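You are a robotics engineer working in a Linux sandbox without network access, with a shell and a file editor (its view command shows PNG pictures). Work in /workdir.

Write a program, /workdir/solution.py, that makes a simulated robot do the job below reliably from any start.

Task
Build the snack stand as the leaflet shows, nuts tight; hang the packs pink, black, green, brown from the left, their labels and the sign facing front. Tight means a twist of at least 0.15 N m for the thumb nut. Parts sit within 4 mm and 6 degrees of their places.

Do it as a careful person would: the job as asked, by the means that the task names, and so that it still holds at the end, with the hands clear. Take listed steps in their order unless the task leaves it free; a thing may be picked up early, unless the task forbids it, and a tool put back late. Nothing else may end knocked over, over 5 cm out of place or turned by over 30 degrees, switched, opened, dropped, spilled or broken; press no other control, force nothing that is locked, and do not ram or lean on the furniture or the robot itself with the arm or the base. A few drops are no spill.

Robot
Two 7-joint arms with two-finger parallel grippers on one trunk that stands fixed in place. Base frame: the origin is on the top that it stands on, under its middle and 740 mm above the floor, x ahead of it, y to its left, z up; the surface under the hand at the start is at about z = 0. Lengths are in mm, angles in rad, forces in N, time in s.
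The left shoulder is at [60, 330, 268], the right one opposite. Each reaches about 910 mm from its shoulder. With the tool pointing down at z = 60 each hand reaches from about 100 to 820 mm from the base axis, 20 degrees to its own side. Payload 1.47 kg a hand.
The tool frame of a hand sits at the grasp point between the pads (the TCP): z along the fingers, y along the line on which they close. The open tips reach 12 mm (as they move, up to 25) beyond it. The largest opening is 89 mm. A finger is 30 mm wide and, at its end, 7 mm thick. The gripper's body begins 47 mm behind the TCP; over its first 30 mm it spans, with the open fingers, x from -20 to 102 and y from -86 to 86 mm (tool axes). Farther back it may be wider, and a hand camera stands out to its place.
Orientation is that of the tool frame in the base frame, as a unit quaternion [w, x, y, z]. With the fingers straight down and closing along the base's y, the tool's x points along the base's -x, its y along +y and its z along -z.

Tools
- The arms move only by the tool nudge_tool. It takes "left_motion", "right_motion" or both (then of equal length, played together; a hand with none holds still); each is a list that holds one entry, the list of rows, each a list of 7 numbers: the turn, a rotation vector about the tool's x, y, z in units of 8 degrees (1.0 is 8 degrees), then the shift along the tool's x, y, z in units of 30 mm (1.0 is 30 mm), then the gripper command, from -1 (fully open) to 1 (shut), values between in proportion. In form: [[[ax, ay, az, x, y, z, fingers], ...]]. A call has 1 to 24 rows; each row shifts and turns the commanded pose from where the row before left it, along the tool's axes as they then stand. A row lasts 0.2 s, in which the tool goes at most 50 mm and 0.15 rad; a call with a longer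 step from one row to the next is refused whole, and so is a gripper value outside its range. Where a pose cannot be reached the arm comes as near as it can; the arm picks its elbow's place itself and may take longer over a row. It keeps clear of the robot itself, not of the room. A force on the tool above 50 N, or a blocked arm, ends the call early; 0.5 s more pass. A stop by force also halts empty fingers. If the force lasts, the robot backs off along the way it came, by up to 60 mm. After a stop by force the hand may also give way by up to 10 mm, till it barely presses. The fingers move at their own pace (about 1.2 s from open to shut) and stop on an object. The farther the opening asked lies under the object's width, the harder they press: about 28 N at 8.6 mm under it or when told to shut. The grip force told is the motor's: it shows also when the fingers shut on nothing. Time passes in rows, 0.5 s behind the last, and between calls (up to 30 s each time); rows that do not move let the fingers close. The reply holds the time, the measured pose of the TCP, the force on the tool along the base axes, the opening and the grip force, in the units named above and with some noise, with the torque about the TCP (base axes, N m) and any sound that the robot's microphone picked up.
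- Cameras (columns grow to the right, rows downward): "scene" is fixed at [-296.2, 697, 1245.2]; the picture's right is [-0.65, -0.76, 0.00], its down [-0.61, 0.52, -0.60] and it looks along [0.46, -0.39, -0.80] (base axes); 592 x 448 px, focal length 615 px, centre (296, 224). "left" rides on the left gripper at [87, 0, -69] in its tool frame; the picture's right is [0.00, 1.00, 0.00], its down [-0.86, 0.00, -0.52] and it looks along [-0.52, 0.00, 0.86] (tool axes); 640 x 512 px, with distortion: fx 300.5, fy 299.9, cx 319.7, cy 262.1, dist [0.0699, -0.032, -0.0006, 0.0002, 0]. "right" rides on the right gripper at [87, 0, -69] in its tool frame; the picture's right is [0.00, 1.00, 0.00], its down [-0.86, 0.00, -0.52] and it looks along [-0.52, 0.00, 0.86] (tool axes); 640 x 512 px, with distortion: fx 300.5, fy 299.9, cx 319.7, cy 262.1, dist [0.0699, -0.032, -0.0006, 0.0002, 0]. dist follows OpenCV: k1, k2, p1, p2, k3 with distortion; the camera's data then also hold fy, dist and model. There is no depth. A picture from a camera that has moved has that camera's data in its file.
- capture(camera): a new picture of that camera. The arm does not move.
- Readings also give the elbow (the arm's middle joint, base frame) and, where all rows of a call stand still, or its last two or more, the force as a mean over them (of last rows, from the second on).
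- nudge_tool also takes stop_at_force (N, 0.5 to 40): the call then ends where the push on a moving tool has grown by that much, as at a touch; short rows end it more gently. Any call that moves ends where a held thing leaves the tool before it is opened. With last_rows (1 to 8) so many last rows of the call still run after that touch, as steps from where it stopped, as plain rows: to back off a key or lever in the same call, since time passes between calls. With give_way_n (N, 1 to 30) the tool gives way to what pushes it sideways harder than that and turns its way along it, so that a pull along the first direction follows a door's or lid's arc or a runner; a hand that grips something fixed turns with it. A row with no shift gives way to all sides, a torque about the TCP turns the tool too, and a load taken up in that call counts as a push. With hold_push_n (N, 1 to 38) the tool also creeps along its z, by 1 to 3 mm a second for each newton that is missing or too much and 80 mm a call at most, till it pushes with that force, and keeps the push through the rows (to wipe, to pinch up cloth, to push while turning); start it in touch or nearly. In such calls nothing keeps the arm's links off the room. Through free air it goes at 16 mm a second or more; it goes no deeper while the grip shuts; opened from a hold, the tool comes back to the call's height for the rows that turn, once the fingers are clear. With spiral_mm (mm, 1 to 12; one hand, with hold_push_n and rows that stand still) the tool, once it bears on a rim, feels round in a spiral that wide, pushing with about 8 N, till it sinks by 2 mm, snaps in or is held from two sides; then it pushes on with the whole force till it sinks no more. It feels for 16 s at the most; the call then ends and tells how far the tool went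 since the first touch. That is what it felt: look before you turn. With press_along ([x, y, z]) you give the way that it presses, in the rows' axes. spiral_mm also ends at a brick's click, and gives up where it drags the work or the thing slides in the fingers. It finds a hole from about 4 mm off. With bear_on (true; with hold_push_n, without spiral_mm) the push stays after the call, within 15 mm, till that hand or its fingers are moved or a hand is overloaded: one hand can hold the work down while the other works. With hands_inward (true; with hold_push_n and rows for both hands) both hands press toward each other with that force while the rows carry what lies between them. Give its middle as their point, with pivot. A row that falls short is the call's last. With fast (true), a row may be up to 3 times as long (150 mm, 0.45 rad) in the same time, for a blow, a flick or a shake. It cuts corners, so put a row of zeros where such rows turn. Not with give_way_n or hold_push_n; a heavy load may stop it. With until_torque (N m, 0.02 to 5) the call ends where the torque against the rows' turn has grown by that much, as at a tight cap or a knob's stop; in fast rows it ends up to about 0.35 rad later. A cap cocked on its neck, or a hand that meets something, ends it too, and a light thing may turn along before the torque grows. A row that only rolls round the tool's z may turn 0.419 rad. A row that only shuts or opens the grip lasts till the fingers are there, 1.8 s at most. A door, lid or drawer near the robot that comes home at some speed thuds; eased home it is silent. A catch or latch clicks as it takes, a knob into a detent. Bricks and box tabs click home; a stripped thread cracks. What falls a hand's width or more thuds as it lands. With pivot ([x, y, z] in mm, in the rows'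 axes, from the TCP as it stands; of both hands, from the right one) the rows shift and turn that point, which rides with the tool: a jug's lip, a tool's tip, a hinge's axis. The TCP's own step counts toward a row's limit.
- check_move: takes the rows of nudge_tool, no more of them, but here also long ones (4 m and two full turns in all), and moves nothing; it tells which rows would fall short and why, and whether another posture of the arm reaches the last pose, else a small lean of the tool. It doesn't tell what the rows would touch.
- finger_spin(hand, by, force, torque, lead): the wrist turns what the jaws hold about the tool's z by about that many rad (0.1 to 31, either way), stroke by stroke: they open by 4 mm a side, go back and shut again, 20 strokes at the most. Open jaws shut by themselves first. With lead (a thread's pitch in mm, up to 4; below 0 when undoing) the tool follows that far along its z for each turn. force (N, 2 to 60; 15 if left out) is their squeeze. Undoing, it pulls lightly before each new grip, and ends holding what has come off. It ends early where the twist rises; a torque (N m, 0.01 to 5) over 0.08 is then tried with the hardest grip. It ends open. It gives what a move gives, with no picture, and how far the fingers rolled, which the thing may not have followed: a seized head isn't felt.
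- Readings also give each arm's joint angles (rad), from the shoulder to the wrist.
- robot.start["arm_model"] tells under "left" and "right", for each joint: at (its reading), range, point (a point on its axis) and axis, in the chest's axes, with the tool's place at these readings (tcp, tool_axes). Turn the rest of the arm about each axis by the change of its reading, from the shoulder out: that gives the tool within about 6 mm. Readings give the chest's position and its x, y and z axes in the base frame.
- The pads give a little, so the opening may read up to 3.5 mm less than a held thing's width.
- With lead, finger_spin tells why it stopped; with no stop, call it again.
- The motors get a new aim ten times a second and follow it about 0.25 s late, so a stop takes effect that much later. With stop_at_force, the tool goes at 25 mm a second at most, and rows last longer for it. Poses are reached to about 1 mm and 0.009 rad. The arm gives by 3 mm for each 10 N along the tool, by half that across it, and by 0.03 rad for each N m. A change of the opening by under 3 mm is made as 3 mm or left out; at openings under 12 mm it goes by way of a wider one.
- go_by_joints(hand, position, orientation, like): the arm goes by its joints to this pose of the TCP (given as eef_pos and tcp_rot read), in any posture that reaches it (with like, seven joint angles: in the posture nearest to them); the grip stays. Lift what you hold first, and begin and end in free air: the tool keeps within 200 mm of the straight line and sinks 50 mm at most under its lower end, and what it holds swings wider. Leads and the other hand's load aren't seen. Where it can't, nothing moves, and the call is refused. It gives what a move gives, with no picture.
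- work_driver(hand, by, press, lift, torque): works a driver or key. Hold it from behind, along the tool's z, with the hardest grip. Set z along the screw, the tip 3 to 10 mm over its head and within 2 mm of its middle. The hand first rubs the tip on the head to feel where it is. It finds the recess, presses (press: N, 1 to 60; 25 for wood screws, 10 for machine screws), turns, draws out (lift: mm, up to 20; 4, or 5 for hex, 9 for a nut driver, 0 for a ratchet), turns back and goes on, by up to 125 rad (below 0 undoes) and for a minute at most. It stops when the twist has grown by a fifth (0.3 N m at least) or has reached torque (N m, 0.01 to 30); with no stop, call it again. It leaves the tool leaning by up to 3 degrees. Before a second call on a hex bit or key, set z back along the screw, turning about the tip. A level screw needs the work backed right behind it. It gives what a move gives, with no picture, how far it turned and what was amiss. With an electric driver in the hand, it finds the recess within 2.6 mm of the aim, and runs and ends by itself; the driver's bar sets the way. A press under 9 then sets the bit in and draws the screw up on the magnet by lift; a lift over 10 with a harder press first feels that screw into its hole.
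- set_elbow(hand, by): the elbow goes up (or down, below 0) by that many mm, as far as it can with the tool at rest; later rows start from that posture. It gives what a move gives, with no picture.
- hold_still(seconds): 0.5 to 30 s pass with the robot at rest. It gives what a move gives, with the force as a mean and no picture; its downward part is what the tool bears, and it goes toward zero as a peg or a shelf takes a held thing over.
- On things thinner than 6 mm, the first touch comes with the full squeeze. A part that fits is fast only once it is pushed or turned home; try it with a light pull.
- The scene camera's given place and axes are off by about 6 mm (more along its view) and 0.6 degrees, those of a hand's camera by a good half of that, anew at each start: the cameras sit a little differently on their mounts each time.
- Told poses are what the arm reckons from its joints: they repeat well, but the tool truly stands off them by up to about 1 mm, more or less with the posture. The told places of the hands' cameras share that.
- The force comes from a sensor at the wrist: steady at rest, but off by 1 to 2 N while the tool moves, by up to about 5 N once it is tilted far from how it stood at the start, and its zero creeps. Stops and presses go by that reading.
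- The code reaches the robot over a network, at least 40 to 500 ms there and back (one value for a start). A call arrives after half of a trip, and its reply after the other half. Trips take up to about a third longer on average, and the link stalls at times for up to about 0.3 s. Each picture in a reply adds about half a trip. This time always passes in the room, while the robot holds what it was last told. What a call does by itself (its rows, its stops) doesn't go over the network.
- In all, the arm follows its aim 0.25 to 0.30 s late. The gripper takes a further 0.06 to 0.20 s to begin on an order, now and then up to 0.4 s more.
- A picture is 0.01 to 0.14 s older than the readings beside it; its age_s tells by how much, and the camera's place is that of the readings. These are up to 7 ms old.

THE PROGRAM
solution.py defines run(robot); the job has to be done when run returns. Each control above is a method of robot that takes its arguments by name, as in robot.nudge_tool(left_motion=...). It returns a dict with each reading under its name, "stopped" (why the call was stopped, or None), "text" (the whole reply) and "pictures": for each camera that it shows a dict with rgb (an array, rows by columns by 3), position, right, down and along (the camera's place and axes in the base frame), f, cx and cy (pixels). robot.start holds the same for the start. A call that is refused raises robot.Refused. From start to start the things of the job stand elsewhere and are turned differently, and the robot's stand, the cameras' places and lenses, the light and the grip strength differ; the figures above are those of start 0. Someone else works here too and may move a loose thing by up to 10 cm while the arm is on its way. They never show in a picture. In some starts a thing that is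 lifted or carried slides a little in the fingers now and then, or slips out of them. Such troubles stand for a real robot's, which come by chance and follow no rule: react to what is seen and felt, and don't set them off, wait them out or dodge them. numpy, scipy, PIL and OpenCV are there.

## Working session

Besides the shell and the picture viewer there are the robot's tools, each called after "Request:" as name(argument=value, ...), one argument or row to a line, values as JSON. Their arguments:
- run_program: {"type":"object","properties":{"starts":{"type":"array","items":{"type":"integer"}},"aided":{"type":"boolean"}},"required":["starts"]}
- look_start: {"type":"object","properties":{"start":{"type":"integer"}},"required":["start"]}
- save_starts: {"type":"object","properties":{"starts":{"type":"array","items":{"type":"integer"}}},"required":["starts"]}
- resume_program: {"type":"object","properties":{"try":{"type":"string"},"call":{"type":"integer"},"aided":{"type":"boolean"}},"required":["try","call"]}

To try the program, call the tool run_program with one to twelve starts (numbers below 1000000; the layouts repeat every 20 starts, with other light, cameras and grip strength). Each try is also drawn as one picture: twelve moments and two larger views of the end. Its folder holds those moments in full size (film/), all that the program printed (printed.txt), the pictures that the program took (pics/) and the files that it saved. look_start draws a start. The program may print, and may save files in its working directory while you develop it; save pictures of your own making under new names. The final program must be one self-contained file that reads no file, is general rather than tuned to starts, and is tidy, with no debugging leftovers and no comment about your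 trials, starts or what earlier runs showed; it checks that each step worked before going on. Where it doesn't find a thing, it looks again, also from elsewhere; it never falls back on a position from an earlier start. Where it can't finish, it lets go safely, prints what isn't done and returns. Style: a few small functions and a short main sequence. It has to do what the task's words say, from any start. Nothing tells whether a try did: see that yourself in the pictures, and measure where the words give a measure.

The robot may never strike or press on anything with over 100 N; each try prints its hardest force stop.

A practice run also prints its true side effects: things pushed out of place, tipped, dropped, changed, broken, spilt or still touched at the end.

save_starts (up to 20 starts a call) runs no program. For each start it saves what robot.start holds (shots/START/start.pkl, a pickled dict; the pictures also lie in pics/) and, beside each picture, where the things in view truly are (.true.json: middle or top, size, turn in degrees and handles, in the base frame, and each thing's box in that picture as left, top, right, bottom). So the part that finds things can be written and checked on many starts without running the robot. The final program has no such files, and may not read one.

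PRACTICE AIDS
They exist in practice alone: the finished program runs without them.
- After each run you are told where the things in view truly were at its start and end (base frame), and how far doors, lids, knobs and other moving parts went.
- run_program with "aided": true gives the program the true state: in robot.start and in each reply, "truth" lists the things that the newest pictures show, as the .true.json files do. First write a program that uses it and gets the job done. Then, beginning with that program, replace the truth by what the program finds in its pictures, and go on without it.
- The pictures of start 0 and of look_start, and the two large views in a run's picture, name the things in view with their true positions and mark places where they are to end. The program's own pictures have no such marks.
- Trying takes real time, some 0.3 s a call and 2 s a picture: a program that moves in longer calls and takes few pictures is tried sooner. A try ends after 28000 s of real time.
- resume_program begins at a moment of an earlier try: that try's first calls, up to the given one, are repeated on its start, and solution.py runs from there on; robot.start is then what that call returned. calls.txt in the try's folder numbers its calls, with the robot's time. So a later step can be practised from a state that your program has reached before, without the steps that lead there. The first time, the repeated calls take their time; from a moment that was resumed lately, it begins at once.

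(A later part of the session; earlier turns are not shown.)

View /workdir/runs/034_start199/film.png

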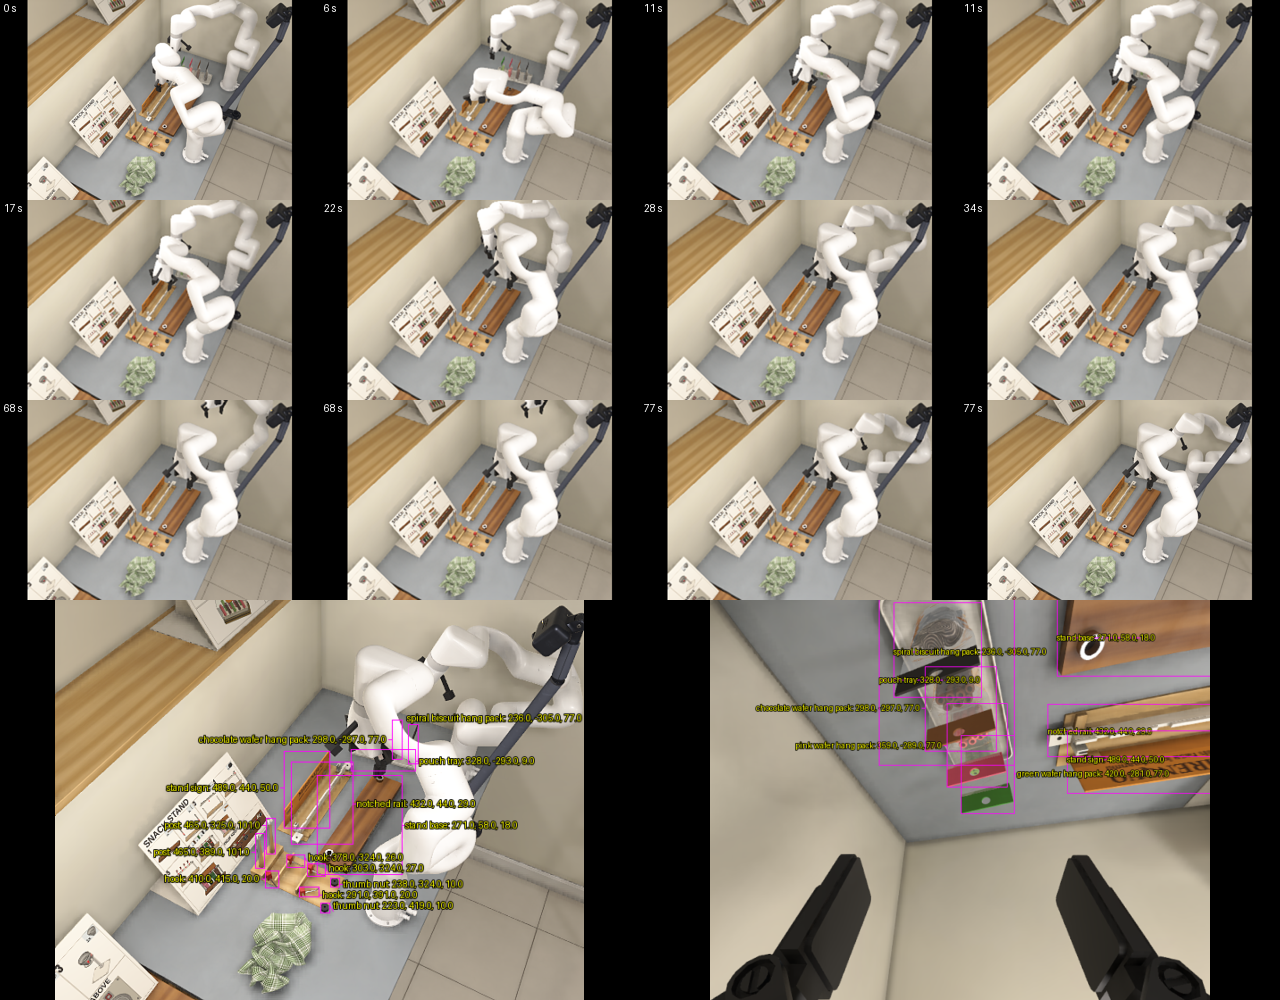

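```bash
cd /workdir && wc -l src/*.py && ls
```

```text
   69 src/a_geom.py
  165 src/b_cam.py
  218 src/c_world.py
  230 src/d_arm.py
   63 src/dev0.py
  117 src/e_fit.py
   35 src/f_parts.py
   84 src/g_find.py
  198 src/h_hands.py
  196 src/i_job.py
  215 src/j_small.py
   89 src/k_main.py
   24 src/kin0.py
   77 src/zdev.py
 1780 total
ba.py
devlib.py
dims.py
dry.py
dryall
exp.py
expbase.py
fingerfit.py
lg
pics
py
runs
shots
solution.py
src
start0
tmp
tri.py
v.py
```

```bash
cd /workdir && cat src/a_geom.py src/b_cam.py src/c_world.py
```

```text
import contextlib
import itertools

import cv2
import numpy as np
from numpy.linalg import inv
from scipy.optimize import least_squares
from scipy.spatial import ConvexHull
from scipy.spatial.distance import cdist
from scipy.spatial.transform import Rotation

X, Y, Z = np.eye(3)


# ---------------------------------------------------------------- poses (4 x 4, mm)

def frame(rot=np.eye(3), at=(0, 0, 0)):
    pose = np.eye(4)
    pose[:3, :3], pose[:3, 3] = rot, at
    return pose


def shift(x=0.0, y=0.0, z=0.0):
    return frame(at=(x, y, z))


def turn(axis, degrees):
    return frame(Rotation.from_rotvec(np.radians(degrees) * np.asarray(axis, float)).as_matrix())


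def twist(six):
    """The pose for a shift (mm) and a rotation vector (degrees)."""
    return frame(Rotation.from_rotvec(np.radians(six[3:6])).as_matrix(), six[:3])


def untwist(pose):
    return np.r_[pose[:3, 3], np.degrees(Rotation.from_matrix(pose[:3, :3]).as_rotvec())]


def apply(pose, points):
    return np.asarray(points, float) @ pose[:3, :3].T + pose[:3, 3]


def flat(at, yaw=0.0):
    return frame(at=at) @ turn(Z, yaw)


def yaw_of(pose):
    return np.degrees(np.arctan2(pose[1, 0], pose[0, 0]))


def unit(vector):
    return vector / np.maximum(np.linalg.norm(vector, axis=-1, keepdims=True), 1e-9)


def norm(vector):
    return np.linalg.norm(vector, axis=-1)


def wrap(degrees):
    return (degrees + 180) % 360 - 180


DOWN = turn(Y, 180)


def pointing(at, yaw=0.0, pitch=0.0, roll=0.0):
    """A tool pose. At 0, 0, 0 it points down, with its camera on the robot's side."""
    return flat(at, yaw) @ DOWN @ turn(Y, pitch) @ turn(X, roll)


# ---------------------------------------------------------------- pictures

MOUNT = frame(Rotation.from_euler("ZXY", [90, -31.12, 0], degrees=True).as_matrix(), (86.7, 0, -69.2))


def tip_reach(opening):
    """How far the fingertips lie beyond the TCP."""
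    return np.sqrt(55 ** 2 - (opening / 2 - 8.9) ** 2) - 30


class Picture:
    """A picture of a hand camera, with the lens and the place of the hand."""

    def __init__(self, data, tcp, opening, mount, screens=()):
        self.rgb = np.ascontiguousarray(data["rgb"], np.uint8)
        left, _, right = np.linalg.svd(np.c_[data["right"], data["down"], data["along"]])
        self.tool = frame(left @ right @ MOUNT[:3, :3].T, tcp)
        self.pose = self.tool @ mount
        self.opening = opening
        self.focal = np.array([data["f"], data.get("fy", data["f"])])
        self.centre = np.array([data["cx"], data["cy"]])
        self.dist = np.array(data.get("dist", np.zeros(5)), float)
        some = self.rgb.reshape(-1, 3)[::7].astype(np.float32)
        grey = some[(np.ptp(some, axis=1) < 0.3 * some.max(1)) & (np.abs(some.max(1) - 142) < 73)]
        self.even = self.rgb / (np.median(grey, 0) if len(grey) > 500 else np.float32(135))
        self.masks, self.screens = {}, [(None, self.tool, finger_solids(opening)), *screens]

    def distort(self, plane):
        k1, k2, p1, p2, k3 = self.dist
        x, y = plane[..., 0], plane[..., 1]
        r2 = np.minimum(x * x + y * y, 2.2)
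        gain = 1 + r2 * (k1 + r2 * (k2 + r2 * k3))
        return np.stack([x * gain + 2 * p1 * x * y + p2 * (r2 + 2 * x * x),
                         y * gain + p1 * (r2 + 2 * y * y) + 2 * p2 * x * y], -1)

    def pixels(self, points):
        local = (np.asarray(points, float) - self.pose[:3, 3]) @ self.pose[:3, :3]
        return self.distort(local[..., :2] / np.maximum(local[..., 2:], 1.0)) * self.focal + self.centre

    def local_rays(self, pixels):
        seen = (np.asarray(pixels, float) - self.centre) / self.focal
        plane = seen.copy()
        for _ in range(6):
            plane += seen - self.distort(plane)
        return unit(np.concatenate([plane, np.ones_like(plane[..., :1])], -1))

    def rays(self, pixels):
        return self.local_rays(pixels) @ self.pose[:3, :3].T

    def at_height(self, pixels, z):
        rays = self.rays(pixels)
        return self.pose[:3, 3] + rays * (z - self.pose[2, 3]) / np.minimum(rays[..., 2:], -1e-3)


def sample(image, pixels):
    """The image's values (last axis: its channels) between its pixels."""
    spots = np.asarray(pixels, np.float32).reshape(len(pixels), -1, 2)
    values = cv2.remap(image, spots, None, cv2.INTER_LINEAR, borderMode=cv2.BORDER_REPLICATE)
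    return values.reshape(*np.shape(pixels)[:-1], -1)


def find_edges(image, pixels, normals, reach, tint=None):
    """Where the tint (or any colour) changes most steeply along each normal: the offsets (px) and the steps' heights."""
    offsets = np.arange(-reach - 1.5, reach + 1.51, 0.5)
    along = normals[:, ::-1] * [-1, 1]
    profile = sum(sample(image, (pixels + side * along)[:, None] + offsets[:, None] * normals[:, None])
                  for side in (-1, 0, 1)) / 3
    slope = (profile[:, :-4] + profile[:, 1:-3] - profile[:, 3:-1] - profile[:, 4:]) / 1.3
    slope = 2.5 * norm(slope) if tint is None else slope @ np.asarray(tint, float)
    offsets, rows = offsets[2:-2], np.arange(len(pixels))
    best = (np.tanh(slope) * np.exp(-0.5 * (offsets / reach) ** 2)).argmax(1)
    for _ in range(3):
        best = np.clip(best, 1, len(offsets) - 2)
        before, peak, after = (slope[rows, best + step] for step in (-1, 0, 1))
        found = offsets[best] + 0.5 * np.clip(0.5 * (before - after) / np.minimum(before - 2 * peak + after, -1e-6), -1, 1)
        best = best + np.argmax([before, peak, after], 0) - 1
    return found, peak


# ---------------------------------------------------------------- calibration of a hand camera

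FINGER_EDGES = (  # from, to (x, y from the pad, z from the tip), outward, number of points
    ((15.5, 3, -1.9), (15.4, 6, -1.8), Z, 4),
    ((16.4, 6.3, -1.9), (16.6, 6.4, -17.8), Y, 10),
    ((8.5, 13.3, -18.2), (8.4, 13.55, -38.5), Y, 12),
    ((11.3, 0.73, -0.8), (-11.7, 0.63, -1.2), -Y, 10),
    ((-13.9, 0.64, -4), (-14.3, 0.6, -34.1), -Y, 12),
)


def finger_outline(picture):
    """Points on the fingers' outline (base frame) with their normals in the picture."""
    points, normals = [], []
    for start, end, outward, count in FINGER_EDGES:
        for mirror in ((1, 1, 1), (1, -1, 1)):
            line = (np.linspace(start, end, count) + (0, picture.opening / 2, tip_reach(picture.opening))) * mirror
            pixels = picture.pixels(apply(picture.tool, line))
            normal = unit(pixels[-1] - pixels[0])[::-1] * [-1, 1]
            away = picture.pixels(apply(picture.tool, line[0] + outward * mirror)) - pixels[0]
            points.append(apply(picture.tool, line))
            normals.append(np.tile(normal * np.sign(normal @ away), (count, 1)))
    return np.vstack(points), np.vstack(normals)


def shared_spots(pictures):
    """Rays (camera axes) to spots that two of the pictures share: first, second, ray, ray."""
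    sift, found, pairs = cv2.SIFT_create(2000, contrastThreshold=0.02, enable_precise_upscale=True), [], []
    for picture in pictures:
        spots, codes = sift.detectAndCompute(cv2.cvtColor(picture.rgb, cv2.COLOR_RGB2GRAY), None)
        found.append((picture.local_rays([spot.pt for spot in spots]), codes))
    for i, j in itertools.combinations(range(len(pictures)), 2):
        one, two = pictures[i].pose, pictures[j].pose
        for best, second in cv2.BFMatcher().knnMatch(found[i][1], found[j][1], 2):
            if best.distance < 0.7 * second.distance:
                a, b = found[i][0][best.queryIdx], found[j][0][best.trainIdx]
                system, gap = np.c_[one[:3, :3] @ a, -two[:3, :3] @ b], two[:3, 3] - one[:3, 3]
                depths = np.linalg.lstsq(system, gap, rcond=None)[0]
                if norm(system @ depths - gap) < 14 and 150 < depths.min() and depths.max() < 800:
                    pairs.append(np.r_[i, j, a, b])
    return np.reshape(pairs, (-1, 8))


def calibrate(finger_pictures, scene_pictures):
    """The camera's place on the hand, from the fingers' outline and from spots seen out of several poses."""
    spots = shared_spots(scene_pictures)
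    first, second = spots[:, 0].astype(int), spots[:, 1].astype(int)
    tools = np.array([picture.tool for picture in scene_pictures])

    def mount_all(error):
        for picture in finger_pictures + scene_pictures:
            picture.pose = picture.tool @ MOUNT @ twist(error)

    def contrast(error):
        mount_all(error)
        total = 0.0
        for picture, (points, normals) in zip(finger_pictures, outlines):
            outer, inner = (sample(picture.even, picture.pixels(points) + side * normals).mean(1) for side in (2, -2))
            total += np.clip(outer - inner, -0.3, 0.3).sum()
        return total

    def misfit(error):
        mount_all(error)
        edges = [(((picture.pixels(points) - target) * normals).sum(1) + error[6]) * weight
                 for picture, (points, normals), (target, weight) in zip(finger_pictures, outlines, targets)]
        poses = tools @ MOUNT @ twist(error)
        a = np.einsum("nij,nj->ni", poses[first, :3, :3], spots[:, 2:5])
        b = np.einsum("nij,nj->ni", poses[second, :3, :3], spots[:, 5:8])
        gap = unit(poses[first, :3, 3] - poses[second, :3, 3])
        skew = (np.cross(a, b) * gap).sum(1) / np.hypot(norm(np.cross(a, gap)), norm(np.cross(b, gap)))
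        return np.concatenate(edges + [300 * skew, error / [20, 20, 20, 2, 2, 2, 3]])

    outlines = [finger_outline(picture) for picture in finger_pictures]
    steps = np.arange(-9, 9.1, 1.5)
    error = max((np.r_[x, y, 2 * z, 0, 0, 0, 0] for x in steps for y in steps for z in steps[3:-3]), key=contrast)
    for reach in (5, 3, 2):
        mount_all(error)
        targets = []
        for picture, (points, normals) in zip(finger_pictures, outlines):
            offsets, step = find_edges(picture.even, picture.pixels(points), normals, reach, (-1.5, -1.5, -1.5))
            targets.append((picture.pixels(points) + offsets[:, None] * normals, np.clip(step, 0, 1)))
        error = least_squares(misfit, error, loss="cauchy", f_scale=reach / 4).x
    mount_all(error)
    return MOUNT @ twist(error)


# ---------------------------------------------------------------- solids and clearance

class Solid:
    """A convex body: its corners, the planes of its faces and its edges."""

    def __init__(self, corners):
        self.corners = np.array(corners, float)
        hull = ConvexHull(self.corners)
        planes, face = np.unique(hull.equations.round(4), axis=0, return_inverse=True)
        pairs = [(i, j) for i, others in enumerate(hull.neighbors) for j in others if face[i] < face[j]]
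        self.normals, self.offsets = planes[:, :3], planes[:, 3]
        self.edges = self.corners[[np.intersect1d(*hull.simplices[[i, j]]) for i, j in pairs]]
        self.edge_faces, self.middle = face[np.array(pairs)], self.corners.mean(0)
        self.radius = norm(self.corners - self.middle).max()

    def entry(self, eye, points):
        """How far along the way from the eye to each point the ray enters the body (1: at the point; inf: never)."""
        height, rate = self.normals @ eye + self.offsets, (points - eye) @ self.normals.T
        crossing = -height / np.where(np.abs(rate) < 1e-9, 1e-9, rate)
        enter, leave = np.where(rate < 0, crossing, 0).max(1), np.where(rate >= 0, crossing, np.inf).min(1)
        return np.where(enter < leave, enter, np.inf)

    def outline(self, eye, spacing):
        """Points about so far apart on the body's outline as the eye sees it, and the outward direction at each."""
        front = (self.normals @ eye + self.offsets > 0)[self.edge_faces]
        edges = self.edges[front[:, 0] != front[:, 1]]
        way = edges[:, 1] - edges[:, 0]
        ends = np.r_[0, np.cumsum(norm(np.cross(way, unit(edges.mean(1) - eye))))]
        count = max(10, int(ends[-1] / spacing))
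        index, part = np.divmod(np.interp((np.arange(count) + 0.5) * ends[-1] / count, ends, np.arange(len(ends))), 1)
        index = index.astype(int)
        points = edges[index, 0] + way[index] * part[:, None]
        outward = unit(np.cross(way[index], points - eye))
        return points, outward * np.sign(((points - self.middle) * outward).sum(1, keepdims=True))


def box(x0, x1, y0, y1, z0, z1):
    return Solid(list(itertools.product((x0, x1), (y0, y1), (z0, z1))))


def rod(start, end, radius, sides=20):
    axis = unit(np.subtract(end, start))
    across = unit(np.cross(axis, X if abs(axis[0]) < 0.7 else Y))
    angles = np.linspace(0, 2 * np.pi, sides, endpoint=False)[:, None]
    ring = radius * (np.cos(angles) * across + np.sin(angles) * np.cross(axis, across))
    return Solid(np.vstack([ring + start, ring + end]))


def lid(solid):
    """The top of a box."""
    low, high = solid.corners.min(0), solid.corners.max(0)
    return box(low[0], high[0], low[1], high[1], high[2], high[2] + 0.1)


def disc(x, y, z, radius):
    return rod((x, y, z - 0.1), (x, y, z), radius)


def joined(*solids):
    return Solid(np.vstack([solid.corners for solid in solids]))


def mirrored(*solids, flip=(1, -1, 1)):
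    return [*solids] + [Solid(solid.corners * flip) for solid in solids]


def finger_solids(opening):
    """The fingers, their links and the gripper's body, in the tool frame."""
    gap, tip = opening / 2, tip_reach(opening)
    root = box(-15, 15, gap + 3, gap + 20, tip - 52, tip - 39)
    return [box(-38, 38, -60, 60, -150, -66)] + mirrored(
        box(-16, 16, gap, gap + 7, tip - 39, tip), box(-11, 11, gap + 7, gap + 13.5, tip - 50, tip - 13),
        joined(root, box(-15, 15, gap + 12, gap + 34, tip - 69, tip - 55)), joined(root, box(-15, 15, 12, 44, -90, -70)))


def hand_balls(opening):
    """The gripper and its camera as balls (x, y, z, radius) in the tool frame."""
    gap, tip = opening / 2, tip_reach(opening)
    swing = np.arcsin((gap - 8.9) / 55)
    side = [(x, gap + y, tip - z, 1.0) for x in (-15, -7.5, 0, 7.5, 15) for y in (1, 6) for z in (1, 7, 14, 24, 37)]
    side += [(x, gap + 9.5, tip - z, 4.0) for x in (-7, 7) for z in (16, 26, 36)]
    side += [(x, gap + y, tip - z, 9.0) for x in (-8, 8) for y, z in ((12, 46), (19, 54), (26, 62))]
    side += [(0, 35 + length * np.sin(swing + lead), length * np.cos(swing + lead) - 92, 7.0)
             for length, lead in ((51, 0.2), (51, 0.42), (39, 0.42))]
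    side += [(x, y, -59, 13.0) for x in (-9, 21) for y in (14, 40)]
    side += [(5, 25, -85, 30.0), (2, 18, -120, 38.0), (93, 4, -80, 21.0), (-44, 10, -92, 17.0), (-44, 10, -110, 17.0)]
    middle = [(0, 0, -150, 46.0), (68, 0, -100, 12.0), (50, 0, -115, 12.0)]
    return np.array(side + [(x, -y, z, r) for x, y, z, r in side] + middle)


def placed(pose, balls):
    return np.c_[apply(pose, balls[:, :3]), balls[:, 3]]


def solids_of(shape):
    return [solid for _, solids in shape for solid in solids]


class Thing:
    """Something in the room: its shape (paints with their solids) and where it rests, or else how hands hold it."""

    def __init__(self, name, shape, pose=None):
        self.name, self.shape, self.rest, self.grips, self.fitted = name, shape, pose, {}, False
        self.solids = solids_of(shape)
        self.bounds = np.array([(solid.corners.min(0), solid.corners.max(0)) for solid in self.solids])

    @property
    def pose(self):
        return next((arm.aim @ grip for arm, grip in self.grips.items()), self.rest)

    def balls(self):
        """Points (radius 0) spread through its solids' boxes."""
        return np.array([point for low, high in self.bounds for point in itertools.product(
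            *(np.linspace(a, b, int((b - a) / 14) + 2) for a, b in zip(low, high)), [0.0])])

    def distance(self, points, reach=110.0):
        """How far the points lie from its solids' boxes, up to the reach."""
        local = (self.pose[:3, :3].T @ (points.reshape(-1, 3) - self.pose[:3, 3]).T).astype(np.float32)
        low, high = self.bounds.astype(np.float32).transpose(1, 2, 0)[..., None]
        near = ((local > low.min(1) - reach) & (local < high.max(1) + reach)).all(0)
        local, gaps = np.compress(near, local, 1)[:, None], np.full(len(near), reach)
        outside = np.maximum(low - local, local - high)
        gaps[near] = (np.sqrt((np.maximum(outside, 0) ** 2).sum(0)) + np.minimum(outside.max(0), 0)).min(0)
        return gaps.reshape(points.shape[:-1])


def clearance(room, balls, ignore=()):
    """The gap between each ball and the nearest of the things that rest in the room."""
    return np.min([thing.distance(balls[..., :3]) for thing in room
                   if thing.rest is not None and not thing.grips and thing not in ignore], 0) - balls[..., 3]


def apart(sets, balls):
    """The least gap between each of some sets of balls and the other balls."""
    gaps = (cdist(sets[..., :3].reshape(-1, 3), balls[:, :3]) - balls[:, 3]).min(1)
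    return (gaps.reshape(len(sets), -1) - sets[..., 3]).min(1)


# ---------------------------------------------------------------- arm kinematics

def stages(start, end, step, angle=7.0):
    """How many steps of at most so many mm and degrees lead from start to end."""
    change = untwist(inv(start) @ end)
    return int(max(1, np.ceil(norm(change[:3]) / step), np.ceil(norm(change[3:]) / angle)))


def between(start, end, count):
    """So many poses along the straight way from start (left out) to end."""
    spin, way = untwist(inv(start) @ end)[3:], end[:3, 3] - start[:3, 3]
    return [frame(at=way * k / count) @ start @ twist(np.r_[0, 0, 0, spin * k / count]) for k in range(1, count + 1)]


class Chain:
    """The joints of one arm. All methods work on many postures at once."""

    def __init__(self, model, chest):
        self.zero, self.limits = np.array(model["at"]), np.array(model["range"])
        self.limits[3] += (0.8, -0.06)  # a stretched or a fully folded elbow would swing out sideways
        self.points, self.axes = apply(chest, model["point"]), unit(np.array(model["axis"]) @ chest[:3, :3].T)
        left, _, right = np.linalg.svd(np.array(model["tool_axes"]).T)
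        self.tool = chest @ frame(left @ right, model["tcp"])
        self.column = np.array([(*self.points[0][:2], z, 84 if z < 100 else 77) for z in range(0, 271, 30)])

    def forward(self, joints):
        """The tool's poses and the joints' points and axes."""
        rot, at, points, axes = np.tile(np.eye(3), (len(joints), 1, 1)), np.zeros((len(joints), 3)), [], []
        for point, axis, angles in zip(self.points, self.axes, (joints - self.zero).T[..., None, None]):
            points.append(rot @ point + at)
            axes.append(rot @ axis)
            cross = np.cross(np.eye(3), axis)
            rot = rot @ (np.eye(3) + np.sin(angles) * cross + (1 - np.cos(angles)) * (cross @ cross))
            at = points[-1] - rot @ point
        poses = np.tile(np.eye(4), (len(joints), 1, 1))
        poses[:, :3, :3], poses[:, :3, 3] = rot, at
        return poses @ self.tool, np.stack(points, 1), np.stack(axes, 1)

    def solve(self, pose, joints, steps=8, weights=np.ones(7)):
        """The postures nearest to these that reach the pose, and which of them got there."""
        joints = np.array(joints, float)
        for _ in range(steps):
            tools, points, axes = self.forward(joints)
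            error = np.c_[(pose[:3, 3] - tools[:, :3, 3]) / 300,
                          Rotation.from_matrix(pose[:3, :3] @ tools[:, :3, :3].transpose(0, 2, 1)).as_rotvec()]
            if np.abs(error).max() < 2e-3:
                break
            slope = np.concatenate([np.cross(axes, tools[:, None, :3, 3] - points) / 300, axes], 2) * weights[:, None]
            change = (slope @ np.linalg.solve(slope.transpose(0, 2, 1) @ slope + 1e-3 * np.eye(6), error[..., None]))
            joints += change[..., 0] * weights / np.maximum(1, np.abs(change).max(1) / 0.5)
        return joints, np.abs(error).max(1) < 4e-3

    def slack(self, joints):
        return np.minimum(joints - self.limits[:, 0], self.limits[:, 1] - joints).min(-1)

    def postures(self, pose):
        """Different postures for one pose, within the joints' ranges."""
        way = pose[:3, 3] - 150 * pose[:3, 2] - self.points[0]
        heading = np.arctan2(way[1], way[0]) * np.sign(self.axes[0, 2])
        seeds = [(heading + swing, -0.3, -swing, 2.1, wrist, 1.3, 0)
                 for swing in (0, -0.25, 0.25, -0.5, 0.5, -0.8, 0.8, -1.1, 1.1) for wrist in (0, -1.2, 1.2)]
        joints, reached = self.solve(pose, seeds, 30, np.array([0.15, 1, 1, 1, 1, 1, 1]))
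        joints[:, ::2] = np.radians(wrap(np.degrees(joints[:, ::2])))
        joints = joints[reached & (self.slack(joints) > 0.03) & (np.abs(joints[:, 4]) < 2.2) & (joints[:, 5] > 0)]
        return joints[np.unique(np.round(joints / 0.15), axis=0, return_index=True)[1]]

    def balls(self, joints, hand):
        """Balls for the shoulder's housing (first), the upper arm (next four), the forearm and wrist (seven) and the hand."""
        tools, points, axes = self.forward(joints)
        shoulder, top, elbow, wrist, flange = (points[:, k] for k in (1, 2, 3, 4, 6))
        root = wrist + axes[:, 4] * ((elbow - wrist) * axes[:, 4]).sum(1, keepdims=True)
        links = [(shoulder - 75 * np.sign(self.points[0, 1]) * axes[:, 1], 58)]
        links += [(shoulder + (top - shoulder) * part, 58) for part in (0.35, 0.65, 0.9)] + [(elbow, 68)]
        links += [(root + (wrist - root) * part, radius) for part, radius in ((0.15, 52), (0.35, 48), (0.55, 46), (0.78, 50))]
        links += [(wrist, 58), (flange + 80 * -tools[:, :3, 2], 50), (flange + 30 * -tools[:, :3, 2], 44)]
        arm = np.stack([np.c_[centre, np.full(len(joints), radius)] for centre, radius in links], 1)
        centres = np.einsum("nij,kj->nki", tools[:, :3, :3], hand[:, :3]) + tools[:, None, :3, 3]
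        return np.concatenate([arm, np.dstack([centres, np.tile(hand[:, 3], (len(joints), 1))])], 1)
```

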